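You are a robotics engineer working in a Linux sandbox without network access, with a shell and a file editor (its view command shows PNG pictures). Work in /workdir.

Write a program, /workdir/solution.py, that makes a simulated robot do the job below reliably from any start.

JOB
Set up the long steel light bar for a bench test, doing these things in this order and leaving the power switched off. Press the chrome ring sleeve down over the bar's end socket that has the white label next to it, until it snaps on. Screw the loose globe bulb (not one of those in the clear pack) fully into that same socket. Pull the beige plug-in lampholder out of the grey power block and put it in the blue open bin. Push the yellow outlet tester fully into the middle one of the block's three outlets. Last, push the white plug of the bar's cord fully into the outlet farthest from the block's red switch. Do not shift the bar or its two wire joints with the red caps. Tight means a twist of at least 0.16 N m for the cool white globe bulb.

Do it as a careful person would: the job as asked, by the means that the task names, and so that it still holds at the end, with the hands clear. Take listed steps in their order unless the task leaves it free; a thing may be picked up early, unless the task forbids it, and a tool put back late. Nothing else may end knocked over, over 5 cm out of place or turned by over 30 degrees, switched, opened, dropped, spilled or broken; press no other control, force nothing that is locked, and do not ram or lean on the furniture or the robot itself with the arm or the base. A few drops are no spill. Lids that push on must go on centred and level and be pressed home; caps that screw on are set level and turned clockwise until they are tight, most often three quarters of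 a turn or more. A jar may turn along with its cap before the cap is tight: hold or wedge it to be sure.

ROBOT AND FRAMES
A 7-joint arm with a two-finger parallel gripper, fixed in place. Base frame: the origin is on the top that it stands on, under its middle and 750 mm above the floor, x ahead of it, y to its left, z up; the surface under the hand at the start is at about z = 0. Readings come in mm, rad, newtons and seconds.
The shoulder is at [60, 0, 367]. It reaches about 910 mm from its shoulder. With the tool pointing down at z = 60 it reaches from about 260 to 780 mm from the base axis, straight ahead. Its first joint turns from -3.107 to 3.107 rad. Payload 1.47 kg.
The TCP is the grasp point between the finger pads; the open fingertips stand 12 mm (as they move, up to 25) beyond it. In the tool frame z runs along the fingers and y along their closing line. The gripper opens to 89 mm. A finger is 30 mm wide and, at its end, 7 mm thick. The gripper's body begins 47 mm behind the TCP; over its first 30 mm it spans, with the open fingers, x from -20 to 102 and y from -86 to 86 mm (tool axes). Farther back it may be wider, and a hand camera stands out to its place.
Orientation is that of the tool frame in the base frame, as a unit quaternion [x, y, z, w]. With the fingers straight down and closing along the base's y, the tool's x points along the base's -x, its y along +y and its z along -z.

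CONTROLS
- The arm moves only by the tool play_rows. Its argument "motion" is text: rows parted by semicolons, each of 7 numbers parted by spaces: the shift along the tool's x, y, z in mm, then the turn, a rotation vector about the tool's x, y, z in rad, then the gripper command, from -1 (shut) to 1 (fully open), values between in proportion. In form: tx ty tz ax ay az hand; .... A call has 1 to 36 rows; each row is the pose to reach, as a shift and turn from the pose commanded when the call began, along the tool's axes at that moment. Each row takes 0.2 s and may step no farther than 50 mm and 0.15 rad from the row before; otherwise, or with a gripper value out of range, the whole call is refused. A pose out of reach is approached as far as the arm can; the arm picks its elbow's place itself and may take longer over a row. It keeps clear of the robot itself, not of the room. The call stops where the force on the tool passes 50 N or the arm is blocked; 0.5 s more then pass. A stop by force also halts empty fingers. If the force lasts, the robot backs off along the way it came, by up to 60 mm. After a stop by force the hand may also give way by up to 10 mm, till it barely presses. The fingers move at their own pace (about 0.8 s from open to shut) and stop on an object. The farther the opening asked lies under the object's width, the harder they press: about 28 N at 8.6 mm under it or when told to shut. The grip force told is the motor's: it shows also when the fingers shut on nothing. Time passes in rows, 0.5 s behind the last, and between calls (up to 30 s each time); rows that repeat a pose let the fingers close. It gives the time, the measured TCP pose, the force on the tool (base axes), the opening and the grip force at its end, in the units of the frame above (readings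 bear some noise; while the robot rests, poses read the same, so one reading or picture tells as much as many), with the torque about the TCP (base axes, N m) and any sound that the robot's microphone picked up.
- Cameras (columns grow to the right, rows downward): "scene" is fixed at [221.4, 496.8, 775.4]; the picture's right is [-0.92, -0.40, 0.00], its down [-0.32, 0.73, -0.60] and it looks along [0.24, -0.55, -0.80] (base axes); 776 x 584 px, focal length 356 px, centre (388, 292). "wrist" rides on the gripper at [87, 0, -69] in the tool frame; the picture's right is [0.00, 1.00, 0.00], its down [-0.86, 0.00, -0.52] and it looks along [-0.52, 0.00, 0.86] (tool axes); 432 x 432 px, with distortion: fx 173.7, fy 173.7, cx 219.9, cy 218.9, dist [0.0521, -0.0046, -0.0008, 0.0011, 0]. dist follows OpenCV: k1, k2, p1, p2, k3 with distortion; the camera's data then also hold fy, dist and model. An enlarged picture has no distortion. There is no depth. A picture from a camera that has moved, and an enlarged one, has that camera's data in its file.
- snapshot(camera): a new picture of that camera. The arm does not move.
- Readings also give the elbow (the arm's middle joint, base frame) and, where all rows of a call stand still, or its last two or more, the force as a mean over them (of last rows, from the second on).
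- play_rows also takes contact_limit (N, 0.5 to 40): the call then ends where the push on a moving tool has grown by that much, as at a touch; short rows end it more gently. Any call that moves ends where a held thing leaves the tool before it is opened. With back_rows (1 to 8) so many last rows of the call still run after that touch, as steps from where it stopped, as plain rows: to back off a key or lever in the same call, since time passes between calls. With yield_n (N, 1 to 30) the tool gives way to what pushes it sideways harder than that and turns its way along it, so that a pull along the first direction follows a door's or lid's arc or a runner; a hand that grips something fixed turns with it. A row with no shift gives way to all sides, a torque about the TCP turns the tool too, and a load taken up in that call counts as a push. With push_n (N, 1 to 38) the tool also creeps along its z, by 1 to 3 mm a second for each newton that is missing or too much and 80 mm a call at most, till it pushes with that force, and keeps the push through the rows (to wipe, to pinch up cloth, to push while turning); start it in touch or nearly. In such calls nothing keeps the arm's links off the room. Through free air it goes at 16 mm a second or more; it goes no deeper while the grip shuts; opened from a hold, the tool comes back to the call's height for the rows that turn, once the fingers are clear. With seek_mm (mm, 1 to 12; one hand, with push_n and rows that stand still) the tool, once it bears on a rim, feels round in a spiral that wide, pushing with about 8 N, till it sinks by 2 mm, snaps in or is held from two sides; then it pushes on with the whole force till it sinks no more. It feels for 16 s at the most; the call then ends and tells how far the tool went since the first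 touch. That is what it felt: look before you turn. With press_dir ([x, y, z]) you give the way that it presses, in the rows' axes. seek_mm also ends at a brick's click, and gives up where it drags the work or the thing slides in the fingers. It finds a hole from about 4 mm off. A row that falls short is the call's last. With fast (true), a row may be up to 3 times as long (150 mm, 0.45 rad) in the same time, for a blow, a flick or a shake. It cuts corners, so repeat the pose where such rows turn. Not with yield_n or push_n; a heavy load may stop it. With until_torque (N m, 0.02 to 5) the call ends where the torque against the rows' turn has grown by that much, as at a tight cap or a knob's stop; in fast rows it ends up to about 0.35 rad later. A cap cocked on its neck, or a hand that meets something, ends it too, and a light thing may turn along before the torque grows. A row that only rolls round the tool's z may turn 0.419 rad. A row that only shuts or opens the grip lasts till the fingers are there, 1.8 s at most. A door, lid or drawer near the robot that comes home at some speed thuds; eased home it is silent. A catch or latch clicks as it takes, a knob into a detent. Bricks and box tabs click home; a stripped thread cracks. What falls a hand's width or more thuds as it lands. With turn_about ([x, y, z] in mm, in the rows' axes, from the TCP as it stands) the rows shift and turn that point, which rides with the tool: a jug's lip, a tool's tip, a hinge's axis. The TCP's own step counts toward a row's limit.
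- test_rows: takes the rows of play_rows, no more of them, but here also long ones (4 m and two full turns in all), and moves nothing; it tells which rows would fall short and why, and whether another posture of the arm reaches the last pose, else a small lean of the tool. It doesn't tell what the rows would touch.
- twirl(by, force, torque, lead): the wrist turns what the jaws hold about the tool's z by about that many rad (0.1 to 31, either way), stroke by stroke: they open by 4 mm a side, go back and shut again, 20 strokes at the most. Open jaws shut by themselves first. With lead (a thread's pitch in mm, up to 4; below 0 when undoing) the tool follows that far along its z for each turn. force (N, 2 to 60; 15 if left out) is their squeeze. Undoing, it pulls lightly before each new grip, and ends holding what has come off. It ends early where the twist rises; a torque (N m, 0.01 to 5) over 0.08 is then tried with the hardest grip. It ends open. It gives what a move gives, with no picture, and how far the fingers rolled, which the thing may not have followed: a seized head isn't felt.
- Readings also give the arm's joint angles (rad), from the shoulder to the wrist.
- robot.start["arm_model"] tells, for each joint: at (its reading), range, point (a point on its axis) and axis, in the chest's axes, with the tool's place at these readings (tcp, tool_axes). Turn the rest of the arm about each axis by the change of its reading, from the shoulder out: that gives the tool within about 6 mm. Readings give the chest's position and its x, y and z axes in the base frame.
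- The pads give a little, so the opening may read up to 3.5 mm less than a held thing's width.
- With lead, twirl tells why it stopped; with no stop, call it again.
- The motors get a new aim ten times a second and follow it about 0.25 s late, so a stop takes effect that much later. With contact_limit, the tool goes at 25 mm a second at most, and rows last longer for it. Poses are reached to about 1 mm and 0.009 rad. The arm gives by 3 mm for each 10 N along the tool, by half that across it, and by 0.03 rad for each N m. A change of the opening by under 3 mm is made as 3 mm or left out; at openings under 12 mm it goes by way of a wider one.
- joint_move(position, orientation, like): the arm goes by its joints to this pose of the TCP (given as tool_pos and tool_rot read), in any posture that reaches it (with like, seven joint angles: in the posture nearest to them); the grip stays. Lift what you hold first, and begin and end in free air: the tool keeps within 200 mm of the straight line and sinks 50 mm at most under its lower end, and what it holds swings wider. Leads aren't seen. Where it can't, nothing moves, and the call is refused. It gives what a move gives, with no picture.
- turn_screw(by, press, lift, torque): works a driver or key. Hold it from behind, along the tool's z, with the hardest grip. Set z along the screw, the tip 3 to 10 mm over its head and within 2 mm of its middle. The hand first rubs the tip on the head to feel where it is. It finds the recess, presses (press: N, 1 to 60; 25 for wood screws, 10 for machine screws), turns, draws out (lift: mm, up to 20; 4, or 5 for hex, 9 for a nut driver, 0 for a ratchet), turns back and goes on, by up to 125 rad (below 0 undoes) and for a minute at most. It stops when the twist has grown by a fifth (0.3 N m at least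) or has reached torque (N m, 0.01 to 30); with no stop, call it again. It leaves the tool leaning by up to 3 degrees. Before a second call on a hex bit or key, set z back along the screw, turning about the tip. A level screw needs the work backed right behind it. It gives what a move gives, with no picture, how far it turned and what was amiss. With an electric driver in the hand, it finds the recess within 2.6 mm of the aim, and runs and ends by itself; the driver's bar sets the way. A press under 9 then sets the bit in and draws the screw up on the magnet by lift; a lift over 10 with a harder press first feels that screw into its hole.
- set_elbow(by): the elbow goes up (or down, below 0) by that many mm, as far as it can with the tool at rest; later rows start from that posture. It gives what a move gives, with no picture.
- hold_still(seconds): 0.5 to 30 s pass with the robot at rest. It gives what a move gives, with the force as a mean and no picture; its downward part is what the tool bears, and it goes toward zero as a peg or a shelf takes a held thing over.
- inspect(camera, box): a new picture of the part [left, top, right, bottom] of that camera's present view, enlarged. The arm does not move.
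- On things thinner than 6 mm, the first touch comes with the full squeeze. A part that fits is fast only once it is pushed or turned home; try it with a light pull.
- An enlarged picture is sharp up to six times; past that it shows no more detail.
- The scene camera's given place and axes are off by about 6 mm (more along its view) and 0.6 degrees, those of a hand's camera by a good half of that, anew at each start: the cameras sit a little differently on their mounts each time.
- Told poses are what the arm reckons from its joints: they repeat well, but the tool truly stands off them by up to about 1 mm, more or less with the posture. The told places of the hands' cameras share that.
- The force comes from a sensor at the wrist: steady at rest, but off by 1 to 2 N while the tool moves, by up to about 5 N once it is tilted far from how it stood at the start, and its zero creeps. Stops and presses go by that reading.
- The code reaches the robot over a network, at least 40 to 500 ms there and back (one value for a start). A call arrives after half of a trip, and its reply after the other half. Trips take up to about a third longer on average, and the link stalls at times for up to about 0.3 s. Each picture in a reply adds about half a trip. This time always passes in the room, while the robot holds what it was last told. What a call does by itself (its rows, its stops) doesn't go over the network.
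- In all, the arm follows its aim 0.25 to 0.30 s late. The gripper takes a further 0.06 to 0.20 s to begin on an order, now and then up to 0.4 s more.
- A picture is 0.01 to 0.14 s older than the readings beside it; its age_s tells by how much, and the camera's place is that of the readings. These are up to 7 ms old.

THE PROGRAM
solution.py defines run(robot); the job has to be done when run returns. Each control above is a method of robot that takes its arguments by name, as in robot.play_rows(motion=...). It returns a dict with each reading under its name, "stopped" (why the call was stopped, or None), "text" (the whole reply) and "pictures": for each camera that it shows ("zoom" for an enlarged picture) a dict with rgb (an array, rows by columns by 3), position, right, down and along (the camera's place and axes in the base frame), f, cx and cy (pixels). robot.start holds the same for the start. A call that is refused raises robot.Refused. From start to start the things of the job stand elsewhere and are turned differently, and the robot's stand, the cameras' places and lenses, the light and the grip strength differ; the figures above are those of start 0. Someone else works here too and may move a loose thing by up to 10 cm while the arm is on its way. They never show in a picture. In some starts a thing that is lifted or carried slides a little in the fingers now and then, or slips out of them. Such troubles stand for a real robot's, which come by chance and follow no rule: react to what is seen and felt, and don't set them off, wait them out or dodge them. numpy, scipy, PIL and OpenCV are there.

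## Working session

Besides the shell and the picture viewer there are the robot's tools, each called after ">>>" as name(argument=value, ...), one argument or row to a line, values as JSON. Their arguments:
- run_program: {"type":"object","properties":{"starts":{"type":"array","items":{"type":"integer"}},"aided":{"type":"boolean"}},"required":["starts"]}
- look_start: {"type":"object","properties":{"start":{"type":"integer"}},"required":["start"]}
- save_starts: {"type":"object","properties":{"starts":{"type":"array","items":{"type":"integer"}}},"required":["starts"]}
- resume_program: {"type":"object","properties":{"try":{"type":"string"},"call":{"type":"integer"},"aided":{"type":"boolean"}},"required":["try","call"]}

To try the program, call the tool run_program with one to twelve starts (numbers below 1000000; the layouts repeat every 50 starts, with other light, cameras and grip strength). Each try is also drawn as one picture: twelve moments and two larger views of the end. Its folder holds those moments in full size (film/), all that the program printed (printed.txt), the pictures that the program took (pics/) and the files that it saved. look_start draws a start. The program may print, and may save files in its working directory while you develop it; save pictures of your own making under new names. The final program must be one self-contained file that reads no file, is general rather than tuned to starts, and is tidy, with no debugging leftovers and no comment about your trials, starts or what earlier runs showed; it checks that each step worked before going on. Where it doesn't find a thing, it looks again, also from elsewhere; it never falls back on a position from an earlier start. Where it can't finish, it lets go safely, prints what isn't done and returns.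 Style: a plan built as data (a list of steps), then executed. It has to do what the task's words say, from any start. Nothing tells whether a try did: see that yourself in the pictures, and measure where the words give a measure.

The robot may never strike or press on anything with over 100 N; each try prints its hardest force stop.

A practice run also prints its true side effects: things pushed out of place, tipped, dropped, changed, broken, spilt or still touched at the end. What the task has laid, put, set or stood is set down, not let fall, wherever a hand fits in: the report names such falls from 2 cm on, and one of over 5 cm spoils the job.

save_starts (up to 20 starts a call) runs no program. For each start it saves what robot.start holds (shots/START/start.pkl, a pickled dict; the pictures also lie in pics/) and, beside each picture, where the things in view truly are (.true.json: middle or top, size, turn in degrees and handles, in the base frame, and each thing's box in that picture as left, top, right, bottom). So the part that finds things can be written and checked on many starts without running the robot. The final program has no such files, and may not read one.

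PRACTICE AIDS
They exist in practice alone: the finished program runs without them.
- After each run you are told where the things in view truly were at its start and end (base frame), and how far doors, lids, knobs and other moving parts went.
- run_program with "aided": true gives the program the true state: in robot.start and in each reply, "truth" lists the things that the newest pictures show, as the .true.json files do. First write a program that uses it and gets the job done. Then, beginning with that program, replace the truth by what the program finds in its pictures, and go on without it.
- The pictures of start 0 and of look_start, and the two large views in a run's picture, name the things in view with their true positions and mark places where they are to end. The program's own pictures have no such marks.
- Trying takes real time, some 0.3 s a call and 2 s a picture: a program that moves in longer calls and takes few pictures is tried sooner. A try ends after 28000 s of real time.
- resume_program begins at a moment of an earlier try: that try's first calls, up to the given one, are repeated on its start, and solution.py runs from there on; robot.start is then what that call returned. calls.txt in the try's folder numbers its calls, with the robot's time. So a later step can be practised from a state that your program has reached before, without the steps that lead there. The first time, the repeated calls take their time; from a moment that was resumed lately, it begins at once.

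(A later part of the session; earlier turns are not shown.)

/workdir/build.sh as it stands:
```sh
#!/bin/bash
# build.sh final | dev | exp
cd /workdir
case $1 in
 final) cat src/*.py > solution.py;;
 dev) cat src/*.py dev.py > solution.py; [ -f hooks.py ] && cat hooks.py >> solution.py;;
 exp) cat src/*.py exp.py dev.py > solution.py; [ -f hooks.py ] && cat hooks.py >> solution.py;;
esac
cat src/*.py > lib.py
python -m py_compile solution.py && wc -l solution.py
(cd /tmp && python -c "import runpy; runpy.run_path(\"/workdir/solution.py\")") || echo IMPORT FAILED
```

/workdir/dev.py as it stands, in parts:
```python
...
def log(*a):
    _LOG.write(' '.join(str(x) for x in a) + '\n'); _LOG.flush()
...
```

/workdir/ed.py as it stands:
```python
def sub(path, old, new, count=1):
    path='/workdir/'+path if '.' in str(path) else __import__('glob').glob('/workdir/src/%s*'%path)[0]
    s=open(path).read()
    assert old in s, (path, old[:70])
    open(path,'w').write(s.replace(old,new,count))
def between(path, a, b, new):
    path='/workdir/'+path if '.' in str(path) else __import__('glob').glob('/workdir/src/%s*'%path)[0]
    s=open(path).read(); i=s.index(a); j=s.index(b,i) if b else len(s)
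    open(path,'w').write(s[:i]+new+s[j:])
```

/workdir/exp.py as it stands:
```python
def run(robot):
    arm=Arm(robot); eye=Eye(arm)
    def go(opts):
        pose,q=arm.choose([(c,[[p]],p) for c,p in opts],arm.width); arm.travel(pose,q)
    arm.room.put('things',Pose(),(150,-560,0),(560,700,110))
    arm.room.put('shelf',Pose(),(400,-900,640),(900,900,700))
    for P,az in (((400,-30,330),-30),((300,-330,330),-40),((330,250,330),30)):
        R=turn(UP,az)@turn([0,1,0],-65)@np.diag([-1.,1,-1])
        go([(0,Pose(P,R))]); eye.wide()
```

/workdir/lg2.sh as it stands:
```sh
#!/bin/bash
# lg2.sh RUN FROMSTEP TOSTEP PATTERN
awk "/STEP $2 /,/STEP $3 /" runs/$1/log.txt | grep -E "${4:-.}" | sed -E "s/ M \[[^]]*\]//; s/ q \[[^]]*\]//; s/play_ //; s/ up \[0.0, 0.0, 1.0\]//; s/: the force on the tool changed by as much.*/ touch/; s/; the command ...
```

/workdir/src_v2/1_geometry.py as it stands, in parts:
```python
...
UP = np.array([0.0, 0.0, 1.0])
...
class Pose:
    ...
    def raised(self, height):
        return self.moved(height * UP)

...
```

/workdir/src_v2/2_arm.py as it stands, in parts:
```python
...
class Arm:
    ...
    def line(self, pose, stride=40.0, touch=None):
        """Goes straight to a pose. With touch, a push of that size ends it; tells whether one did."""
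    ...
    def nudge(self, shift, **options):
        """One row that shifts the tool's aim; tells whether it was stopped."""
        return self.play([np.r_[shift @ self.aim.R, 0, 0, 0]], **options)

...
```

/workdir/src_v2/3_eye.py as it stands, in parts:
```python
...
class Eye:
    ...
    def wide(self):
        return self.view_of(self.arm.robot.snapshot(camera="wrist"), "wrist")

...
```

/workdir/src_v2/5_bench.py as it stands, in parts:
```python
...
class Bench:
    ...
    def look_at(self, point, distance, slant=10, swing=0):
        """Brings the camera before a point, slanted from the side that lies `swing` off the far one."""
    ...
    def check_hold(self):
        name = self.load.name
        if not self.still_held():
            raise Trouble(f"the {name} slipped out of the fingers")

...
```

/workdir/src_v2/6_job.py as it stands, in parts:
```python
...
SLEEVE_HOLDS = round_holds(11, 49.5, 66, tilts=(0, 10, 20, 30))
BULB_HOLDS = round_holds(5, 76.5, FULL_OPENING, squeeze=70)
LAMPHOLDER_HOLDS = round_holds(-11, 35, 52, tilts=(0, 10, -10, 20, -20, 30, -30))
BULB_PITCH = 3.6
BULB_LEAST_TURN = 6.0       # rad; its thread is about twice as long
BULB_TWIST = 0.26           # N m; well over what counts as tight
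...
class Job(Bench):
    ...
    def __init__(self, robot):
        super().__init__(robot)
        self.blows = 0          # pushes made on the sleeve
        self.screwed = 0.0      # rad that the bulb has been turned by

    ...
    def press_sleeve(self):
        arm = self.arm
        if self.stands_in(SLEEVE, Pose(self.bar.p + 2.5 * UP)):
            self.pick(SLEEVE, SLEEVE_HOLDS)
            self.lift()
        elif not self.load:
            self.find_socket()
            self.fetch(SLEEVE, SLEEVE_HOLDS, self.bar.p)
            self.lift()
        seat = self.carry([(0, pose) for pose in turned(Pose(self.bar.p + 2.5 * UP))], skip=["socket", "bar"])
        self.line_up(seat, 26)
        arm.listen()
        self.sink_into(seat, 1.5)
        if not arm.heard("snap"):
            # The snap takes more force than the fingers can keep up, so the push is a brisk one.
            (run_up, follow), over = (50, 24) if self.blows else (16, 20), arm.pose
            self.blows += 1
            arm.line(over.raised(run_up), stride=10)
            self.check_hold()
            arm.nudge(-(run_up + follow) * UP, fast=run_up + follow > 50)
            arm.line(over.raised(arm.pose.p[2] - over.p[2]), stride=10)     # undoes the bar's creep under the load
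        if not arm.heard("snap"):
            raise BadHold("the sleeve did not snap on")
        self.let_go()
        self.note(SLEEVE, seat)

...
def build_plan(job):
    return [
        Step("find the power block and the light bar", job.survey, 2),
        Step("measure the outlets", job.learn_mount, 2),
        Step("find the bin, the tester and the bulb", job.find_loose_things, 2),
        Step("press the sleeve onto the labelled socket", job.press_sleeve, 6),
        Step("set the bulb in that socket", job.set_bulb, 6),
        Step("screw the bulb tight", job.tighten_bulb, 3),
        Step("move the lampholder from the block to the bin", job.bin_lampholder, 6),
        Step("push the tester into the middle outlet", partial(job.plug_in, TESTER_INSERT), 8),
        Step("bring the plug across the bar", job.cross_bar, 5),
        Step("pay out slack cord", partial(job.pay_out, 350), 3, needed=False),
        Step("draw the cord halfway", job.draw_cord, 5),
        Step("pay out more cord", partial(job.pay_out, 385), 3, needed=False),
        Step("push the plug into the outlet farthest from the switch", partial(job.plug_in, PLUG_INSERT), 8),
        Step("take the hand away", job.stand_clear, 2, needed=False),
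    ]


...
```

```bash
cd /workdir && for r in 012_start3 013_start0 014_start0 015_start0; do echo "=== $r"; sed -n '/^def run/,$p' runs/$r/solution.py | cut -c1-170 | tail -22; cut -c1-200 runs/$r/printed.txt | grep -v wanted | tail -7; done | head -120
```

```text
=== 012_start3
def run(robot):
    a=Arm(robot); out={}
    o=np.array(a.truth('middle bench outlet')['centre'])-[240,-245,31]
    S=np.array([279,203,0.])+o; 
    R=T(0,30); N='chrome socket sleeve'
    a.goto(o+[447.5,277,150],R)
    a.grip(70)
    a.move(o+[447.5,277,36])
    a.grip(0)
    a.move(o+[447.5,277,120])
    a.goto(S+[0,0,110],R)
    a.move(S+[0,0,80]); a.move(S+[0,0,62],step=5)
    s='RES %s %s '%(a.p-S,a.r['finger_force'])
    for k in range(22):
        r=a.take(robot.play_rows(motion='0 0 1 0 0 0 -1'))
        F=r['contact_force']
        if F[2]>1 or k>8: s+='%.1f/%.0f '%(a.p[2],F[2])
        if 'snap' in r['text']: s+='SNAP'; break
    print(s); tr(a,N)
=== 013_start0
def run(robot):
    a=Arm(robot); out={}
    o=np.array(a.truth('middle bench outlet')['centre'])-[240,-245,31]
    S=np.array([279,203,0.])+o; 
    R=T(0,30); N='chrome socket sleeve'
    a.goto(o+[447.5,277,150],R)
    a.grip(70)
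    a.move(o+[447.5,277,32])
    a.grip(0)
    a.move(o+[447.5,277,120])
    a.goto(S+[0,0,110],R)
    a.move(S+[0,0,80])
    for back,w in ((0.5,46),(1.5,52),(3,60)):
        a.move(S+[0,0,a.p[2]-15],step=5)
        a.move(S+[0,0,45],step=1,contact_limit=1.5)
        a.move(a.p+[0,0,back]); a.take(robot.hold_still(seconds=1),'still'); tr(a,N)
        a.grip(w); a.grip(54); t=tr(a,N)
        if t['centre'][2]>25:
            a.move(S+[0,0,75],step=5); a.grip(42); a.move(S+[0,0,70],step=3); steps(a,1,22,42); tr(a,N); return
        a.grip(62); a.move(S+[0,0,37]); a.grip(0); a.move(S+[0,0,85]); tr(a,N)
=== 014_start0
def run(robot):
    a=Arm(robot); a.hand=-1
    S=np.array([279,203,0.]); N='chrome socket sleeve'
    a.move(S+[0,0,65],step=5)
    a.move(S+[0,0,45],step=1,contact_limit=1.5)
    z0=a.p[2]
    for d,fast in ((6,0),(10,0),(14,0),(14,1)):
        a.move(S+[0,0,a.p[2]+6],step=5)
        p=a.p.copy()
        a.move(S+[0,0,p[2]-6-d],step=45,tag='quick %d'%d,**({'fast':True} if fast else {})); t=tr(a,N)
        a.move(S+[0,0,a.p[2]+12],step=3,tag='up'); t=tr(a,N)
        if t['centre'][2]<33.5: break
        a.move(S+[0,0,35],step=1,contact_limit=1.5)
        if a.p[2]<44: break
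=== 015_start0
def run(robot):
    a=Arm(robot); a.hand=-1
    S=np.array([279,203,0.]); N='chrome socket sleeve'
    a.move(S+[0,0,65],step=5)
    a.take(robot.twirl(by=-.3,force=60,lead=-2),'twirl'); tr(a,N)
    a.take(robot.hold_still(seconds=1),'still')
```

```bash
cd /workdir && for r in 012_start3 012_start5 012_start50 012_start51 012_start100 013_start0 014_start0 015_start0 016_start0; do echo "=== $r"; cat runs/$r/printed.txt runs/$r/log.txt 2>/dev/null | grep -v wanted | grep -E "RES|TRUTH|quick|twirl|still|steps" | sed -E "s/ q \[[^]]*\]//; s/M \[[^]]*\]//; s/'name': 'chrome socket sleeve', //" | cut -c1-210 | tail -12; done; sed -n '/^def run/,$p' runs/016_start0/solution.py | cut -c1-170 | tail -12
```

```text
=== 012_start3
RES [ 0.6  0.3 62.4] 27.9 58.8/2 58.8/3 58.6/6 58.6/9 58.4/12 58.3/15 58.2/18 57.4/19 57.3/20 56.1/21 SNAP
TRUTH {'centre': [279.0, 203.0, 33.0], 'yaw': -25.0, 'tilt': 0, 'foot_top_z': [21.0, 44.0]}
=== 012_start5
RES [ 0.3  0.1 61.7] 27.5 58.5/7 58.2/14 58.1/3 57.7/6 57.4/13 57.1/5 56.5/16 56.4/20 56.4/20 56.0/22 53.1/18 53.1/20 53.0/23 52.1/23 SNAP
TRUTH {'centre': [279.0, 203.0, 33.0], 'yaw': -94.0, 'tilt': 0, 'foot_top_z': [21.0, 44.0]}
=== 012_start50
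RES [ 0.3  0.1 61.6] 27.8 60.0/3 59.9/7 59.9/9 59.8/13 59.7/15 58.9/16 58.5/17 57.3/16 56.8/16 55.7/16 54.1/16 53.6/16 52.9/17 51.6/17 51.4/16 49.8/17 49.7/20 49.7/23 46.9/18 46.9/20 
TRUTH {'centre': [280.0, 203.0, 34.0], 'yaw': -26.0, 'tilt': 0, 'foot_top_z': [22.0, 45.0]}
=== 012_start51
RES [ 0.6  0.6 62. ] 28.0 58.6/2 58.5/6 58.4/10 58.3/12 57.5/13 SNAP
TRUTH {'centre': [279.0, 203.0, 33.0], 'yaw': -90.0, 'tilt': 0, 'foot_top_z': [22.0, 44.0]}
=== 012_start100
RES [ 0.2 -0.4 62. ] 27.0 57.3/2 57.1/5 57.1/9 56.1/10 SNAP
TRUTH {'centre': [280.0, 203.0, 33.0], 'yaw': -3.0, 'tilt': 0, 'foot_top_z': [21.0, 44.0]}
=== 013_start0
still t 18.9 [279.5 203.6  55.4] F [-0.2, 0.2, 0.2]  w 49.5 27.6 ['mean force: [-0.37, 0.19, 0.2]']
TRUTH {'centre': [279.0, 204.0, 34.0], 'yaw': -90.0, 'tilt': 0, 'foot_top_z': [23.0, 45.0]}
TRUTH {'centre': [279.0, 203.0, 17.0], 'yaw': -90.0, 'tilt': 7, 'foot_top_z': [1.0, 32.0]}
TRUTH {'centre': [279.0, 203.0, 64.0], 'yaw': -92.0, 'tilt': 2, 'foot_top_z': [52.0, 77.0]}
still t 34.9 [279.1 203.2  56. ] F [0.1, 0.4, -0.4]  w 49.5 27.3 ['mean force: [0.24, 0.44, -0.33]']
TRUTH {'centre': [280.0, 203.0, 36.0], 'yaw': -92.0, 'tilt': 2, 'foot_top_z': [24.0, 48.0]}
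TRUTH {'centre': [279.0, 204.0, 17.0], 'yaw': -90.0, 'tilt': 8, 'foot_top_z': [1.0, 32.0]}
TRUTH {'centre': [279.0, 203.0, 64.0], 'yaw': -92.0, 'tilt': 1, 'foot_top_z': [52.0, 76.0]}
still t 51.7 [279.1 203.3  57.9] F [0.1, 0.1, -0.3]  w 49.1 27.5 ['mean force: [0.02, 0.19, -0.52]']
TRUTH {'centre': [279.0, 203.0, 37.0], 'yaw': -92.0, 'tilt': 1, 'foot_top_z': [25.0, 49.0]}
TRUTH {'centre': [280.0, 203.0, 17.0], 'yaw': -93.0, 'tilt': 7, 'foot_top_z': [1.0, 32.0]}
TRUTH {'centre': [279.0, 203.0, 65.0], 'yaw': -95.0, 'tilt': 1, 'foot_top_z': [53.0, 77.0]}
=== 014_start0
quick 6 t 18.1 [279.6 203.3  54.2] F [-1.8, -2.4, 14.6]  w 49.1 26.8 
TRUTH {'centre': [279.0, 203.0, 34.0], 'yaw': -92.0, 'tilt': 0, 'foot_top_z': [23.0, 45.0]}
TRUTH {'centre': [278.0, 203.0, 41.0], 'yaw': -92.0, 'tilt': 0, 'foot_top_z': [30.0, 52.0]}
quick 10 t 24.6 [280.4 203.7  47.7] F [-0.6, 0.0, 8.2]  w 48.8 27.5 
TRUTH {'centre': [279.0, 203.0, 34.0], 'yaw': -94.0, 'tilt': 0, 'foot_top_z': [23.0, 45.0]}
TRUTH {'centre': [277.0, 202.0, 43.0], 'yaw': -94.0, 'tilt': 0, 'foot_top_z': [31.0, 54.0]}
quick 14 t 31.4 [280.1 203.7  39.9] F [-1.6, -2.9, 17.7]  w 48.8 26.4 ['heard: snap']
TRUTH {'centre': [278.0, 202.0, 33.0], 'yaw': -94.0, 'tilt': 0, 'foot_top_z': [21.0, 44.0]}
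TRUTH {'centre': [276.0, 200.0, 37.0], 'yaw': -94.0, 'tilt': 0, 'foot_top_z': [26.0, 49.0]}
=== 015_start0
twirl t 18.1 [279.7 203.6  65.5] F [-0.2, 0.3, 0.0]  w 73.7 0.0 ['mean force: [-0.2, 0.45, -0.1]', 'fingers rolled: -0.297', 'strokes: 1']
TRUTH {'centre': [279.0, 203.0, 17.0], 'yaw': -76.0, 'tilt': 7, 'foot_top_z': [1.0, 32.0]}
still t 20.0 [279.7 203.6  65.5] F [0.1, 0.3, 0.0]  w 73.7 0.1 ['mean force: [-0.19, 0.42, -0.03]']
=== 016_start0
TRUTH {'centre': [279.0, 203.0, 34.0], 'yaw': -99.0, 'tilt': 0, 'foot_top_z': [23.0, 45.0]}
TRUTH {'name': 'fourth lampholder', 'centre': [279.0, 203.0, 17.0], 'moves': 'turns', 'axis': [0.0, 0.0, 1.0], 'pivot': [279.0, 203.0, 0.0], 'now': -0.0, 'shut_open': [-2.0, 2.0]}
TRUTH {'centre': [279.0, 202.0, 33.0], 'yaw': -99.0, 'tilt': 0, 'foot_top_z': [21.0, 44.0]}
TRUTH {'name': 'fourth lampholder', 'centre': [279.0, 202.0, 17.0], 'moves': 'turns', 'axis': [0.0, 0.0, 1.0], 'pivot': [279.0, 202.0, 0.0], 'now': -0.0, 'shut_open': [-2.0, 2.0]}
RESULT 50
    a.goto([330,60,250],R)
    for name,up,over,step in (('slow',3,12,1),('50',6,14,10),('100',6,14,20),('180',16,20,36)):
        a.goto(P+[0,0,130],R); a.grip(66); a.move(P+[0,0,33]); a.grip(0); a.move(P+[0,0,110])
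        a.goto(S+[0,0,110],R); a.move(S+[0,0,80]); a.move(S+[0,0,64],step=5)
        a.move(S+[0,0,45],step=1,contact_limit=1.5); z0=a.p[2]
        a.move(S+[0,0,z0+up],step=5)
        r=a.move(S+[0,0,z0-over],step=step+.5,tag='PUSH '+name)
        tr(a,N); tr(a,'fourth lampholder')
        if 'snap' in r['text']: a.grip(60); print('RESULT',name); return
        a.move(S+[0,0,70],step=5); a.move(S+[0,0,110])
        a.goto(P+[0,0,110],R); a.move(P+[0,0,42]); a.move(P+[0,0,15],step=2,contact_limit=3); a.grip(66); a.move(P+[0,0,110])
    print('RESULT none')
```

```bash
cd /workdir && python - <<'E'
from ed import *
sub(6,'''            (run_up, follow), over = (50, 24) if self.blows else (16, 20), arm.pose
''','''            (run_up, follow), over = SLEEVE_PUSHES[min(self.blows, len(SLEEVE_PUSHES) - 1)], arm.pose
''')
sub(6,'''BULB_HOLDS =''','''SLEEVE_PUSHES = [(16, 20), (50, 24), (50, 31)]      # run-up and follow-through, ever firmer
BULB_HOLDS =''')
E
cat > hooks.py <<'E'
LAST=3; SLEEVE_PUSHES[:]=[(50,31)]
_ps=_Job.press_sleeve
def _ps2(self):
    _ps(self); self.look_at(self.bar.p,250); self.eye.wide()
    log('NOTE',[(t['name'][:6],t['centre']) for t in self.arm.robot.truth if t['name'].startswith(('chrome sock','fourth','vanity'))])
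_Job.press_sleeve=_ps2
E
./build.sh dev
```

```text
2035 solution.py
```

>>> run_program(
  starts=[58,76,70,78,50,66],
  aided=true,
)

```text
start 58: the program ran to its end; ended at 105 s after 77 calls; force stops 0; side effects: none; picture: runs/079_start58/film.png
truly, at the start (base frame, mm): fourth lampholder middle [279.0, 253.0, 17.0], turned to 0.0 degrees (shut -2.0, open 2.0); plug-in lampholder middle [240.0, -245.0, 53.0], turned -90.0 degrees; parts bin top [449.0, -215.0, 4.0], turned 179.0 degrees; outlet tester middle [328.0, -41.0, 14.0], turned -107.0 degrees; middle bench outlet middle [240.0, -195.0, 31.0], turned -90.0 degrees; extension cord plug middle [71.0, 370.0, 8.0], turned -91.0 degrees; left bench outlet middle [240.0, -145.0, 31.0], turned -90.0 degrees; cool white globe bulb middle [440.0, 100.0, 50.0], turned -90.0 degrees; parts bin middle [449.0, -215.0, 38.0], turned 179.0 degrees; battery cap middle [325.0, -127.0, 10.0], turned 99.0 degrees; parts dish middle [590.0, -155.0, 21.0], turned -90.0 degrees; voltage pen button middle [338.0, -214.0, 20.0], slid to -0.0 (shut 0.0, open 2.0); voltage pen middle [335.0, -200.0, 9.0], turned 99.0 degrees; test button middle [250.0, -284.0, 42.0], slid to -0.0 (shut 0.0, open 3.0)
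truly, at the end (base frame, mm): fourth lampholder middle [279.0, 253.0, 17.0], turned to 0.0 degrees (shut -2.0, open 2.0); plug-in lampholder middle [240.0, -245.0, 53.0], turned -90.0 degrees; outlet tester middle [328.0, -41.0, 14.0], turned -107.0 degrees; middle bench outlet middle [240.0, -195.0, 31.0], turned -90.0 degrees; extension cord plug middle [71.0, 370.0, 8.0], turned -91.0 degrees; left bench outlet middle [240.0, -145.0, 31.0], turned -90.0 degrees; chrome socket sleeve middle [279.0, 253.0, 33.0], turned -91.0 degrees; mounting crossbar middle [375.0, 259.0, 1.0], turned -111.0 degrees; extension cord middle [169.0, 302.0, 5.0]; split cord end middle [188.0, 338.0, 2.0], turned -90.0 degrees; black lead middle [251.0, 412.0, 34.0]; third lampholder middle [264.0, 398.0, 17.0], turned to 0.0 degrees (shut -2.0, open 2.0); white lead middle [244.0, 416.0, 30.0]; neutral cord tail middle [181.0, 385.0, 3.0]; live cord tail middle [197.0, 401.0, 3.0]; cool white globe bulb middle [440.0, 100.0, 50.0], turned -90.0 degrees
truly, parts that move: fourth lampholder turns from -2 (shut) to 2 (open) degrees: 0 at the start, 0 to 0 on the way, 0 at the end; voltage pen button slides from 0 (shut) to 2 (open) mm: -0 at the start, -0 to -0 on the way, -0 at the end; test button slides from 0 (shut) to 3 (open) mm: -0 at the start, -0 to -0 on the way, -0 at the end; power block switch turns from -12 (shut) to 12 (open) degrees: -12 at the start, -12 to -12 on the way, -12 at the end; dimmer knob turns from -135 (shut) to 135 (open) degrees: 135 at the start, 135 to 135 on the way, 135 at the end; reset button slides from 0 (shut) to 3 (open) mm: -0 at the start, -0 to -0 on the way, -0 at the end; third lampholder turns from -2 (shut) to 2 (open) degrees: 0 at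 the start, 0 to 0 on the way, 0 at the end
The job is done.

start 76: the program ran to its end; ended at 107 s after 75 calls; force stops 0; side effects: none; picture: runs/079_start76/film.png
truly, at the start (base frame, mm): fourth lampholder middle [229.0, 203.0, 17.0], turned to 0.0 degrees (shut -2.0, open 2.0); plug-in lampholder middle [190.0, -295.0, 53.0], turned -90.0 degrees; parts bin top [433.0, -462.0, 4.0], turned -175.0 degrees; outlet tester middle [278.0, -91.0, 14.0], turned -107.0 degrees; middle bench outlet middle [190.0, -245.0, 31.0], turned -90.0 degrees; extension cord plug middle [21.0, 320.0, 8.0], turned -91.0 degrees; left bench outlet middle [190.0, -195.0, 31.0], turned -90.0 degrees; packed mirror middle [573.0, 357.0, 280.0], turned -90.0 degrees; cool white globe bulb middle [390.0, 50.0, 50.0], turned -90.0 degrees; mounting crossbar middle [325.0, 209.0, 1.0], turned -111.0 degrees; chrome socket sleeve middle [397.0, 277.0, 11.0], turned -90.0 degrees
truly, at the end (base frame, mm): fourth lampholder middle [229.0, 203.0, 17.0], turned to 0.0 degrees (shut -2.0, open 2.0); plug-in lampholder middle [190.0, -295.0, 53.0], turned -90.0 degrees; outlet tester middle [278.0, -91.0, 14.0], turned -107.0 degrees; middle bench outlet middle [190.0, -245.0, 31.0], turned -90.0 degrees; extension cord plug middle [21.0, 320.0, 8.0], turned -91.0 degrees; left bench outlet middle [190.0, -195.0, 31.0], turned -90.0 degrees; chrome socket sleeve middle [229.0, 203.0, 33.0], turned -91.0 degrees; mounting crossbar middle [325.0, 209.0, 1.0], turned -111.0 degrees; black lead middle [201.0, 362.0, 34.0]; third lampholder middle [214.0, 347.0, 17.0], turned to 0.0 degrees (shut -2.0, open 2.0); white lead middle [194.0, 366.0, 30.0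]; split cord end middle [138.0, 288.0, 2.0], turned -90.0 degrees; extension cord middle [119.0, 252.0, 5.0]; live cord tail middle [147.0, 351.0, 3.0]; neutral cord tail middle [131.0, 335.0, 3.0]; vanity light bar middle [207.0, 420.0, 10.0], turned -84.0 degrees
truly, parts that move: fourth lampholder turns from -2 (shut) to 2 (open) degrees: 0 at the start, 0 to 0 on the way, 0 at the end; third lampholder turns from -2 (shut) to 2 (open) degrees: 0 at the start, 0 to 0 on the way, 0 at the end; desk lamp shade turns from 0 (shut) to 30 (open) degrees: -0 at the start, -0 to -0 on the way, -0 at the end; test button slides from 0 (shut) to 3 (open) mm: -0 at the start, -0 to -0 on the way, -0 at the end; power block switch turns from -12 (shut) to 12 (open) degrees: -12 at the start, -12 to -12 on the way, -12 at the end; dimmer knob turns from -135 (shut) to 135 (open) degrees: 135 at the start, 135 to 135 on the way, 135 at the end; reset button slides from 0 (shut) to 3 (open) mm: -0 at the start, -0 to -0 on the way, -0 at the end; glass cleaner trigger turns from 0 (shut) to 20 (open) degrees: -0 at the start, -0 to -0 on the way, -0 at the end
The job is done.

start 70: the program ran to its end; ended at 121 s after 80 calls; force stops 0; side effects: none; picture: runs/079_start70/film.png
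truly, at the start (base frame, mm): fourth lampholder middle [279.0, 203.0, 17.0], turned to 0.0 degrees (shut -2.0, open 2.0); plug-in lampholder middle [240.0, -295.0, 53.0], turned -90.0 degrees; parts bin top [466.0, -471.0, 4.0], turned -21.0 degrees; outlet tester middle [328.0, -91.0, 14.0], turned -107.0 degrees; middle bench outlet middle [240.0, -245.0, 31.0], turned -90.0 degrees; extension cord plug middle [71.0, 320.0, 8.0], turned -91.0 degrees; left bench outlet middle [240.0, -195.0, 31.0], turned -90.0 degrees; voltage pen button middle [338.0, -264.0, 20.0], slid to -0.0 (shut 0.0, open 2.0); test button middle [250.0, -334.0, 42.0], slid to -0.0 (shut 0.0, open 3.0); voltage pen middle [335.0, -250.0, 9.0], turned 99.0 degrees; reset button middle [230.0, -334.0, 42.0], slid to -0.0 (shut 0.0, open 3.0); power block switch middle [240.0, -392.0, 44.0], turned to -12.0 degrees (shut -12.0, open 12.0); battery cap middle [324.0, -177.0, 10.0], turned 99.0 degrees; parts bin middle [466.0, -471.0, 38.0], turned -21.0 degrees; cross screwdriver middle [345.0, -475.0, 15.0], turned -84.0 degrees; dimmer knob middle [240.0, -463.0, 47.0], turned to 135.0 degrees (shut -135.0, open 135.0)
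truly, at the end (base frame, mm): fourth lampholder middle [279.0, 204.0, 17.0], turned to 0.0 degrees (shut -2.0, open 2.0); outlet tester middle [328.0, -91.0, 14.0], turned -107.0 degrees; extension cord plug middle [71.0, 320.0, 8.0], turned -91.0 degrees; left bench outlet middle [240.0, -195.0, 31.0], turned -90.0 degrees; chrome socket sleeve middle [279.0, 204.0, 33.0], turned -91.0 degrees; mounting crossbar middle [375.0, 209.0, 1.0], turned -111.0 degrees; black lead middle [251.0, 363.0, 34.0]; third lampholder middle [264.0, 348.0, 17.0], turned to -0.0 degrees (shut -2.0, open 2.0); extension cord middle [169.0, 252.0, 5.0]; white lead middle [244.0, 366.0, 30.0]; split cord end middle [188.0, 288.0, 2.0], turned -90.0 degrees; neutral cord tail middle [181.0, 335.0, 3.0]; live cord tail middle [197.0, 351.0, 3.0]; cool white globe bulb middle [440.0, 50.0, 50.0], turned -90.0 degrees; white wire splice middle [173.0, 385.0, 7.0], turned -152.0 degrees; vanity light bar middle [257.0, 420.0, 10.0], turned -84.0 degrees
truly, parts that move: fourth lampholder turns from -2 (shut) to 2 (open) degrees: 0 at the start, 0 to 0 on the way, 0 at the end; voltage pen button slides from 0 (shut) to 2 (open) mm: -0 at the start, -0 to -0 on the way, -0 at the end; test button slides from 0 (shut) to 3 (open) mm: -0 at the start, -0 to -0 on the way, -0 at the end; reset button slides from 0 (shut) to 3 (open) mm: -0 at the start, -0 to -0 on the way, -0 at the end; power block switch turns from -12 (shut) to 12 (open) degrees: -12 at the start, -12 to -12 on the way, -12 at the end; dimmer knob turns from -135 (shut) to 135 (open) degrees: 135 at the start, 135 to 135 on the way, 135 at the end; third lampholder turns from -2 (shut) to 2 (open) degrees: 0 at the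 start, 0 to 0 on the way, -0 at the end; glass cleaner trigger turns from 0 (shut) to 20 (open) degrees: -0 at the start, -0 to -0 on the way, -0 at the end
The job is done.

start 78: the program ran to its end; ended at 132 s after 73 calls; force stops 0; side effects: none; picture: runs/079_start78/film.png
truly, at the start (base frame, mm): fourth lampholder middle [279.0, 203.0, 17.0], turned to 0.0 degrees (shut -2.0, open 2.0); plug-in lampholder middle [240.0, -295.0, 53.0], turned -90.0 degrees; parts bin top [474.0, -396.0, 4.0], turned 175.0 degrees; outlet tester middle [328.0, -91.0, 14.0], turned -107.0 degrees; middle bench outlet middle [240.0, -245.0, 31.0], turned -90.0 degrees; extension cord plug middle [71.0, 320.0, 8.0], turned -91.0 degrees; left bench outlet middle [240.0, -195.0, 31.0], turned -90.0 degrees; test button middle [250.0, -334.0, 42.0], slid to -0.0 (shut 0.0, open 3.0); reset button middle [230.0, -334.0, 42.0], slid to -0.0 (shut 0.0, open 3.0); power block switch middle [240.0, -392.0, 44.0], turned to -12.0 degrees (shut -12.0, open 12.0); voltage pen middle [335.0, -250.0, 9.0], turned 99.0 degrees; battery cap middle [324.0, -177.0, 10.0], turned 99.0 degrees; dimmer knob middle [240.0, -463.0, 47.0], turned to 135.0 degrees (shut -135.0, open 135.0); cross screwdriver middle [345.0, -475.0, 15.0], turned -84.0 degrees; parts bin middle [474.0, -396.0, 38.0], turned 175.0 degrees
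truly, at the end (base frame, mm): fourth lampholder middle [279.0, 204.0, 17.0], turned to 0.0 degrees (shut -2.0, open 2.0); plug-in lampholder middle [240.0, -295.0, 53.0], turned -90.0 degrees; outlet tester middle [328.0, -91.0, 14.0], turned -107.0 degrees; middle bench outlet middle [240.0, -245.0, 31.0], turned -90.0 degrees; extension cord plug middle [71.0, 320.0, 8.0], turned -91.0 degrees; left bench outlet middle [240.0, -195.0, 31.0], turned -90.0 degrees; chrome socket sleeve middle [279.0, 204.0, 33.0], turned -90.0 degrees; mounting crossbar middle [375.0, 209.0, 1.0], turned -111.0 degrees; black lead middle [251.0, 363.0, 34.0]; third lampholder middle [264.0, 348.0, 17.0], turned to -0.0 degrees (shut -2.0, open 2.0); extension cord middle [169.0, 252.0, 5.0]; white lead middle [244.0, 367.0, 30.0]; split cord end middle [188.0, 288.0, 2.0], turned -90.0 degrees; neutral cord tail middle [181.0, 335.0, 3.0]; live cord tail middle [197.0, 351.0, 3.0]; cool white globe bulb middle [440.0, 50.0, 50.0], turned -90.0 degrees
truly, parts that move: fourth lampholder turns from -2 (shut) to 2 (open) degrees: 0 at the start, 0 to 0 on the way, 0 at the end; test button slides from 0 (shut) to 3 (open) mm: -0 at the start, -0 to -0 on the way, -0 at the end; reset button slides from 0 (shut) to 3 (open) mm: -0 at the start, -0 to -0 on the way, -0 at the end; power block switch turns from -12 (shut) to 12 (open) degrees: -12 at the start, -12 to -12 on the way, -12 at the end; dimmer knob turns from -135 (shut) to 135 (open) degrees: 135 at the start, 135 to 135 on the way, 135 at the end; third lampholder turns from -2 (shut) to 2 (open) degrees: 0 at the start, 0 to 0 on the way, -0 at the end; desk lamp shade turns from 0 (shut) to 30 (open) degrees: -0 at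 the start, -0 to -0 on the way, -0 at the end; glass cleaner trigger turns from 0 (shut) to 20 (open) degrees: -0 at the start, -0 to -0 on the way, -0 at the end
The job is done.

start 50: the program ran to its end; ended at 117 s after 83 calls; force stops 0; side effects: none; picture: runs/079_start50/film.png
truly, at the start (base frame, mm): fourth lampholder middle [279.0, 203.0, 17.0], turned to 0.0 degrees (shut -2.0, open 2.0); plug-in lampholder middle [240.0, -295.0, 53.0], turned -90.0 degrees; parts bin top [442.0, -271.0, 4.0], turned -6.0 degrees; outlet tester middle [328.0, -91.0, 14.0], turned -107.0 degrees; middle bench outlet middle [240.0, -245.0, 31.0], turned -90.0 degrees; extension cord plug middle [71.0, 320.0, 8.0], turned -91.0 degrees; left bench outlet middle [240.0, -195.0, 31.0], turned -90.0 degrees; test button middle [250.0, -334.0, 42.0], slid to -0.0 (shut 0.0, open 3.0); power block switch middle [240.0, -392.0, 44.0], turned to -12.0 degrees (shut -12.0, open 12.0); reset button middle [230.0, -334.0, 42.0], slid to -0.0 (shut 0.0, open 3.0); dimmer knob middle [240.0, -463.0, 47.0], turned to 135.0 degrees (shut -135.0, open 135.0); parts bin middle [442.0, -271.0, 38.0], turned -6.0 degrees; cross screwdriver middle [345.0, -475.0, 15.0], turned -84.0 degrees; voltage pen middle [335.0, -250.0, 9.0], turned 99.0 degrees; battery cap middle [324.0, -177.0, 10.0], turned 99.0 degrees; pliers middle [183.0, -499.0, 8.0], turned 88.0 degrees
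truly, at the end (base frame, mm): fourth lampholder middle [280.0, 203.0, 17.0], turned to 0.0 degrees (shut -2.0, open 2.0); parts bin top [442.0, -271.0, 4.0], turned -6.0 degrees; outlet tester middle [328.0, -91.0, 14.0], turned -107.0 degrees; extension cord plug middle [71.0, 320.0, 8.0], turned -91.0 degrees; chrome socket sleeve middle [280.0, 203.0, 33.0], turned -90.0 degrees; mounting crossbar middle [375.0, 209.0, 1.0], turned -111.0 degrees; black lead middle [251.0, 362.0, 34.0]; third lampholder middle [265.0, 347.0, 17.0], turned to 0.0 degrees (shut -2.0, open 2.0); extension cord middle [169.0, 252.0, 5.0]; white lead middle [244.0, 366.0, 30.0]; split cord end middle [188.0, 288.0, 2.0], turned -90.0 degrees; neutral cord tail middle [181.0, 335.0, 3.0]; live cord tail middle [197.0, 351.0, 3.0]; cool white globe bulb middle [440.0, 50.0, 50.0], turned -90.0 degrees; white wire splice middle [173.0, 385.0, 7.0], turned -153.0 degrees; vanity light bar middle [257.0, 419.0, 10.0], turned -84.0 degrees
truly, parts that move: fourth lampholder turns from -2 (shut) to 2 (open) degrees: 0 at the start, 0 to 0 on the way, 0 at the end; test button slides from 0 (shut) to 3 (open) mm: -0 at the start, -0 to -0 on the way, -0 at the end; power block switch turns from -12 (shut) to 12 (open) degrees: -12 at the start, -12 to -12 on the way, -12 at the end; reset button slides from 0 (shut) to 3 (open) mm: -0 at the start, -0 to -0 on the way, -0 at the end; dimmer knob turns from -135 (shut) to 135 (open) degrees: 135 at the start, 135 to 135 on the way, 135 at the end; third lampholder turns from -2 (shut) to 2 (open) degrees: 0 at the start, 0 to 0 on the way, 0 at the end; desk lamp shade turns from 0 (shut) to 30 (open) degrees: -0 at the start, -0 to -0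 on the way, -0 at the end; voltage pen button slides from 0 (shut) to 2 (open) mm: -0 at the start, -0 to -0 on the way, -0 at the end
The job is done.

start 66: the program ran to its end; ended at 131 s after 76 calls; force stops 0; side effects: none; picture: runs/079_start66/film.png
truly, at the start (base frame, mm): fourth lampholder middle [229.0, 203.0, 17.0], turned to 0.0 degrees (shut -2.0, open 2.0); plug-in lampholder middle [190.0, -295.0, 53.0], turned -90.0 degrees; parts bin top [422.0, -457.0, 4.0], turned -179.0 degrees; outlet tester middle [278.0, -91.0, 14.0], turned -107.0 degrees; middle bench outlet middle [190.0, -245.0, 31.0], turned -90.0 degrees; extension cord plug middle [21.0, 320.0, 8.0], turned -91.0 degrees; left bench outlet middle [190.0, -195.0, 31.0], turned -90.0 degrees; parts dish middle [540.0, -205.0, 21.0], turned -90.0 degrees; voltage pen button middle [288.0, -264.0, 20.0], slid to -0.0 (shut 0.0, open 2.0); voltage pen middle [285.0, -250.0, 9.0], turned 99.0 degrees; parts bin middle [422.0, -457.0, 38.0], turned -179.0 degrees; battery cap middle [274.0, -177.0, 10.0], turned 99.0 degrees; cardboard bulb tray middle [555.0, -465.0, 14.0], turned -90.0 degrees; cool white globe bulb middle [390.0, 50.0, 50.0], turned -90.0 degrees; cross screwdriver middle [295.0, -475.0, 15.0], turned -84.0 degrees; power block switch middle [190.0, -392.0, 44.0], turned to -12.0 degrees (shut -12.0, open 12.0)
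truly, at the end (base frame, mm): fourth lampholder middle [229.0, 203.0, 17.0], turned to -0.0 degrees (shut -2.0, open 2.0); outlet tester middle [278.0, -91.0, 14.0], turned -107.0 degrees; extension cord plug middle [21.0, 320.0, 8.0], turned -91.0 degrees; chrome socket sleeve middle [229.0, 203.0, 33.0], turned -90.0 degrees; mounting crossbar middle [325.0, 209.0, 1.0], turned -111.0 degrees; black lead middle [201.0, 362.0, 34.0]; third lampholder middle [215.0, 348.0, 17.0], turned to 0.0 degrees (shut -2.0, open 2.0); white lead middle [194.0, 366.0, 30.0]; split cord end middle [138.0, 288.0, 2.0], turned -90.0 degrees; extension cord middle [119.0, 252.0, 5.0]; live cord tail middle [147.0, 351.0, 3.0]; neutral cord tail middle [131.0, 335.0, 3.0]; vanity light bar middle [207.0, 420.0, 10.0], turned -84.0 degrees; white wire splice middle [123.0, 385.0, 7.0], turned -152.0 degrees; cool white globe bulb middle [390.0, 50.0, 50.0], turned -90.0 degrees; black wire splice middle [137.0, 412.0, 7.0], turned -127.0 degrees
truly, parts that move: fourth lampholder turns from -2 (shut) to 2 (open) degrees: 0 at the start, 0 to 0 on the way, -0 at the end; voltage pen button slides from 0 (shut) to 2 (open) mm: -0 at the start, -0 to -0 on the way, -0 at the end; power block switch turns from -12 (shut) to 12 (open) degrees: -12 at the start, -12 to -12 on the way, -12 at the end; dimmer knob turns from -135 (shut) to 135 (open) degrees: 135 at the start, 135 to 135 on the way, 135 at the end; test button slides from 0 (shut) to 3 (open) mm: -0 at the start, -0 to -0 on the way, -0 at the end; reset button slides from 0 (shut) to 3 (open) mm: -0 at the start, -0 to -0 on the way, -0 at the end; third lampholder turns from -2 (shut) to 2 (open) degrees: 0 at the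 start, 0 to 0 on the way, 0 at the end; glass cleaner trigger turns from 0 (shut) to 20 (open) degrees: -0 at the start, -0 to -0 on the way, -0 at the end
The job is done.
```

```bash
cd /workdir && for d in runs/079*; do echo $d; W=150 ./lg2.sh ${d#runs/} 3 4 "press_sleeve>(nudge|line )" | cut -d' ' -f3-; done
```

```text
runs/079_start50
t109 [278.9 202.8 106.3] F [-0.1 -0.3 -0.2] w 50.0 
t110 [281.2 203.9 31.8] F [-1.5 -3.5 19.7] w 49.7 ['heard: snap']
t111 [279.8 203.2 31.7] F [0.6 1.1 0. ] w 49.7 
runs/079_start58
t96 [279.1 252.1 105.9] F [ 0.1 -0.3 -0.2] w 50.2 
t96 [281.4 253.7 31.5] F [-1. -3.5 18.4] w 49.5 ['heard: snap']
t97 [279.8 253.1 31.7] F [ 1. 1.5 -0.3] w 49.5 
runs/079_start66
t119 [230.3 203.1 105.2] F [-0.2 0.1 0.4] w 49.9 
t121 [232.1 203.8 29.2] F [ 1.6 -3.1 16.6] w 49.5 ['heard: snap']
t122 [231.4 203.3 30.8] F [0.5 0. 6.2] w 49.5 
runs/079_start70
t113 [279.8 203.4 105.8] F [-0.1 -0.1 -0.3] w 50.0 
t113 [281.7 205. 31.1] F [-1.9 -2.2 17.5] w 49.6 ['heard: snap']
t114 [280.6 204.2 31.3] F [0.9 1.5 0.5] w 49.6 
runs/079_start76
t99 [229.3 202.7 105.2] F [-0.1 0.1 0. ] w 49.9 
t100 [230.6 203.3 28.8] F [ 1.2 -0.5 12.1] w 49.6 ['heard: snap']
t101 [229.9 202.9 29.6] F [1.7 1.3 2.9] w 49.6 
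runs/079_start78
t122 [280.2 203.3 105.5] F [-0.1 0. 0.1] w 50.0 
t123 [282.6 205.2 30.8] F [ 0. -2. 17.] w 49.7 ['heard: snap']
t124 [281.2 204.6 31. ] F [ 0.8 1.4 -0.6] w 49.7 
```

```bash
cd /workdir && rm hooks.py && python - <<'E'
from ed import *
sub(6,'''            (run_up, follow), over = SLEEVE_PUSHES[min(self.blows, len(SLEEVE_PUSHES) - 1)], arm.pose
            self.blows += 1
            arm.line(over.raised(run_up), stride=10)
            self.check_hold()
            arm.nudge(-(run_up + follow) * UP, fast=run_up + follow > 50)
''','''            over = arm.pose
            arm.line(over.raised(SLEEVE_RUN_UP), stride=10)
            self.check_hold()
            arm.nudge(-(SLEEVE_RUN_UP + self.follow_through) * UP, fast=True)
            self.follow_through = SLEEVE_FOLLOW_THROUGH[1]
''')
sub(6,'''SLEEVE_PUSHES = [(16, 20), (50, 24), (50, 31)]      # run-up and follow-through, ever firmer
''','')
sub(6,'''BULB_PITCH = 3.6
''','''SLEEVE_RUN_UP = 50.0
SLEEVE_FOLLOW_THROUGH = 25.0, 31.0      # of the first push, and of any further one
BULB_PITCH = 3.6
''')
sub(6,'''        self.blows = 0          # pushes made on the sleeve
''','''        self.follow_through = SLEEVE_FOLLOW_THROUGH[0]
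''')
sub(6,'job.press_sleeve, 6)','job.press_sleeve, 8)')
E
./build.sh dev; W=165 ./lg2.sh 077_start62 3 5 "SEE SOCKET|HELD|sink_into>touch|PRINT|nudge.*snap|set_bulb>fetch>pick>grip|SEE BULB.*TRUE" | sed -E 's/^#[0-9]+ //; s/set_bulb>//; s/sink_into>touch_down>line/td/' | cut -c1-130
```

```text
2030 solution.py
 SEE SOCKET 0.71 [279.8 602.9 41.5] yaw 6 TRUE [([279, 603, 17], None, None)]
 HELD sleeve world error of new held [0.2 0.2 0.2] tilt 0 
press_sleeve>td t92 [280.2 602.6 63.3] F [-0.1 -0.1 0.1] w 49.7 ["stopped in row 12 touch
press_sleeve>td t95 [281. 603.5 62.2] F [-0.2 0. -0.1] w 49.7 ["stopped in row 5 touch
press_sleeve>td t100 [279.6 602.9 55.3] F [-0.2 -0.5 1.1] w 49.7 ["stopped in row 9 touch
press_sleeve>nudge t102 [280.8 604.6 45.6] F [-2.2 -9.7 19.2] w 49.7 ['heard: snap']
 SEE SOCKET 0.59 [279.2 603.5 41.5] yaw 6 TRUE [([279, 604, 17], None, None)]
 SEE BULB 0.55 [439.6 449.3 61.5] yaw 0 TRUE [([440, 450, 50], -90, 0)]
fetch>pick>grip t118 [440. 448.8 176.3] F [ 0. -0.1 -0.1] w 88.7 
 SEE BULB 0.47 [440.2 449.6 61.5] yaw 0 TRUE [([440, 450, 50], -90, 0)]
 SEE BULB 0.42 [440.9 449.1 61.5] yaw 0 TRUE [([440, 450, 50], -90, 0)]
fetch>pick>grip t125 [441.2 448.9 66.4] F [-0.1 -0.1 0.5] w 76.9 
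 HELD bulb world error of new held [-1.8 0.3 -1.9] tilt 3 
td t134 [280. 603.7 108.7] F [0.1 0.2 0.2] w 76.9 ["stopped in row 6 touch
td t137 [281.3 603.5 108.5] F [-0.2 -0.3 0.3] w 76.9 ["stopped in row 5 touch
td t142 [278.3 604.8 108.8] F [ 0.2 -0.1 0.3] w 76.9 ["stopped in row 5 touch
td t146 [280.5 602.1 108.7] F [ 0.4 -0.2 0.2] w 76.9 ["stopped in row 6 touch
td t149 [280.6 606.2 109. ] F [-0.3 0.1 0.2] w 76.9 ["stopped in row 5 touch
td t153 [277.9 602.3 109. ] F [0.2 0.4 0.7] w 76.9 ["stopped in row 5 touch
td t156 [279.8 603.7 108.5] F [0.3 0.1 0.2] w 76.9 ["stopped in row 6 touch
td t160 [279. 603.6 108.6] F [ 0.5 -0.4 0.8] w 76.9 ["stopped in row 5 touch
td t163 [280. 603.1 108.6] F [ 0.2 -0.1 0.3] w 76.9 ["stopped in row 5 touch
td t167 [279.9 603.9 108.4] F [0.3 0.2 0.6] w 76.9 ["stopped in row 5 touch
td t170 [278. 603.2 108.8] F [0.3 0.3 0.5] w 76.9 ["stopped in row 5 touch
td t174 [283.6 603.2 107.9] F [-0.1 -0.1 -0.6] w 76.9 ["stopped in row 6 touch
td t178 [276.1 606.7 108.9] F [0.3 0.1 0. ] w 76.9 ["stopped in row 5 touch
td t181 [280.9 599. 108.9] F [-0.2 0. 0.3] w 76.9 ["stopped in row 6 touch
td t185 [280.4 607.8 109.1] F [0.5 0. 0.3] w 76.9 ["stopped in row 5 touch
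td t189 [276.3 601.4 108.9] F [0.1 0.1 0.2] w 76.9 ["stopped in row 5 touch
PRINT While trying to set the bulb in that socket: the bulb keeps catching on the socket's rim.
 SEE SOCKET 0.60 [279.1 603.2 41.5] yaw 6 TRUE [([279, 604, 17], None, None)]
 SEE BULB 0.50 [413. 456.6 61.5] yaw 0 TRUE [([414, 457, 50], -91, 0)]
fetch>pick>grip t212 [412.6 456.3 175.9] F [ 0.1 0. -0.1] w 88.7 
 SEE BULB 0.50 [413.6 457.1 61.5] yaw 0 TRUE [([414, 457, 50], -91, 0)]
 SEE BULB 0.42 [414.9 456.3 61.5] yaw 0 TRUE [([414, 457, 50], -91, 0)]
fetch>pick>grip t219 [414.7 456.5 66.6] F [-0.3 0.1 0.3] w 76.9 
 HELD bulb world error of new held [-0.7 0.2 0.3] tilt 0 
td t230 [278.8 602.9 90.3] F [0. 0. 0.2] w 76.9 ["stopped in row 15 touch
```

```bash
cd /workdir && sed -n 1,135p src/3_eye*; grep -n "^[A-Z_, ]* = .*Colour\|^BLUE\|^BRASS\|^YELLOW\|^RED" src/4_things*
```

```text
# ---------------------------------------------------------------- outlines
# A part of an outline takes camera places (n, 3) in the thing's frame and gives
# edge points (n, m, 3), the edges' directions there and which of them count.

def drawn(points, directions):
    def part(eyes):
        shape = (len(eyes), len(points), 3)
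        return np.broadcast_to(points, shape), np.broadcast_to(directions, shape), np.ones(shape[:2], bool)
    return part


def segment(a, b, count):
    points = np.linspace(a, b, 2 * count + 1)[1::2]
    return drawn(points, np.tile(unit(np.subtract(b, a)), (count, 1)))


def ring(centre, radius, count):
    outward = np.array([level(angle) for angle in np.arange(count) * 360 / count])
    return drawn(centre + radius * outward, np.cross(UP, outward))


def rectangle(centre, half_x, half_y, count, corner=0.0):
    """The four sides of a level rectangle, short of its rounded corners."""
    x, y = half_x - corner, half_y - corner
    return [segment(np.add(centre, a), np.add(centre, b), count) for side in (1, -1) for a, b in (
        ((side * half_x, -y, 0), (side * half_x, y, 0)), ((-x, side * half_y, 0), (x, side * half_y, 0)))]


def ball(radius, count):
    angles = (np.arange(count) * 2 * np.pi / count)[:, None]

    def part(eyes):
        distance = np.maximum(norm(eyes, axis=1), 1.1 * radius)[:, None, None]
        toward = eyes[:, None] / distance
        u = unit(np.cross(toward, [0.1, 1, 0]))
        outward = u * np.cos(angles) + np.cross(toward, u) * np.sin(angles)
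        near = radius / distance
        points = radius * (near * toward + np.sqrt(1 - near ** 2) * outward)
        return points, np.cross(toward, outward), np.ones(points.shape[:2], bool)
    return part


def brick(low, high, rounding, spacing):
    """The silhouette of a box with rounded edges; a rod is a box that is all rounding."""
    low, high = np.add(low, rounding), np.subtract(high, rounding)
    points, directions, faces = [], [], []
    for axis in np.nonzero(high - low > 1)[0]:
        others = np.eye(3)[[axis - 1, axis - 2]]
        for signs in grid((1, -1), (1, -1)):
            normals = others * signs[:, None]
            count = max(1, round((high - low)[axis] / spacing))
            for place in np.linspace(low[axis], high[axis], 2 * count + 1)[1::2]:
                point = np.where(normals.sum(axis=0) > 0, high, low)
                point[axis] = place
                points.append(point), directions.append(np.eye(3)[axis]), faces.append(normals)
    points, directions, faces = np.array(points), np.array(directions), np.array(faces)

    def part(eyes):
        sight = eyes[:, None] - points
        outward = unit(np.cross(sight, directions))
        outward *= np.sign((outward * faces.sum(axis=1)).sum(axis=2, keepdims=True))
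        grazed = (sight * faces[:, 0]).sum(axis=2) * (sight * faces[:, 1]).sum(axis=2) < 0
        return points + rounding * outward, np.broadcast_to(directions, sight.shape), grazed
    return part


class Outline:
    """The edges that a thing shows. `core` is a box inside it that hides what lies behind."""

    def __init__(self, parts, size, core=None, tinted=False):
        self.parts, self.size, self.core, self.tinted = parts, size, core, tinted

    def seen_from(self, eyes):
        points, directions, shown = (np.concatenate(arrays, axis=1)
                                     for arrays in zip(*(part(eyes) for part in self.parts)))
        if self.core is not None:
            sight = eyes[:, None] - points + 1e-6
            a, b = ((np.array(corner) - points) / sight for corner in self.core)
            shown = shown & (np.maximum(np.minimum(a, b).max(axis=2), 0) > np.maximum(a, b).min(axis=2))
        return points, directions, shown


# ---------------------------------------------------------------- pictures

class View:
    """A picture with its camera; `mount` corrects the camera's told place on the tool."""

    def __init__(self, picture, tool, width, mount):
        self.rgb, self.tool, self.width = picture["rgb"], tool, width
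        axes = np.column_stack([picture["right"], picture["down"], picture["along"]])
        self.told = tool.inverse() @ Pose(picture["position"], axes)
        self.focal = np.array([picture["f"], picture.get("fy", picture["f"])])
        self.centre = np.array([picture["cx"], picture["cy"]]) - 0.5
        self.distortion = np.array(picture.get("dist", np.zeros(5)), float)
        self.set_mount(mount)
        self.clear = self.clear_of_hand()
        self.fields = {}

    def set_mount(self, mount):
        self.camera = self.tool @ mount @ self.told

    def project(self, points):
        """Pixel places of points; those behind the camera land far outside."""
        local = self.camera.local(points)
        depth = np.maximum(local[..., 2], 1e-3)
        x, y = np.clip(local[..., 0] / depth, -2, 2), np.clip(local[..., 1] / depth, -2, 2)
        k1, k2, p1, p2, _ = self.distortion
        r = x * x + y * y
        gain = 1 + k1 * r + k2 * r * r
        return self.centre + self.focal * np.stack([x * gain + 2 * p1 * x * y + p2 * (r + 2 * x * x),
                                                    y * gain + 2 * p2 * x * y + p1 * (r + 2 * y * y)], axis=-1)

    def clear_of_hand(self):
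        """1 where the picture shows the room, 0 where the gripper is in the way."""
        clear = np.ones(self.rgb.shape[:2], np.float32)
        half, tip = self.width / 2, tip_length(self.width)
        pieces = [grid((-30, 28), (-62, 62), (-70, -46))]
        for side in 1, -1:
            pieces.append(grid((-16, 16), side * (half + np.array([-1, 13])), (tip + 1.5, tip - 40)))
            pieces.append(np.vstack([grid((-17, 17), side * (half + np.array([2, 26])), (tip - 32, tip - 55)),
                                     grid((-17, 17), side * np.array([20, half + 45]), (-60,))]))
        for piece in pieces:
            cv2.fillConvexPoly(clear, cv2.convexHull(self.project(self.tool(piece)).astype(np.int32)), 0)
        return clear

    def logs(self, blur):
        return cv2.GaussianBlur(np.log(self.rgb.astype(np.float32) + 14), (0, 0), blur)

    def edges(self, tinted, spread):
        """How clearly an edge runs through each pixel, as a vector at twice the edge's angle."""
        if (tinted, spread) not in self.fields:
            if spread:
                field = cv2.GaussianBlur(self.edges(tinted, 0), (0, 0), spread) * np.hypot(1, spread / 1.5)
16:RED = Colour((0.45, -0.3), (3, 0.4), 100, 1500, 0)
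17:YELLOW = Colour((0.02, 0.3), (0.55, 3), 150, 5000, 6)
18:BLUE = Colour((-3, -3), (-0.05, -0.2), 4000, 50000, 4)
19:BRASS = Colour((0.0, 0.13), (0.4, 3), 3, 300, 7)
```

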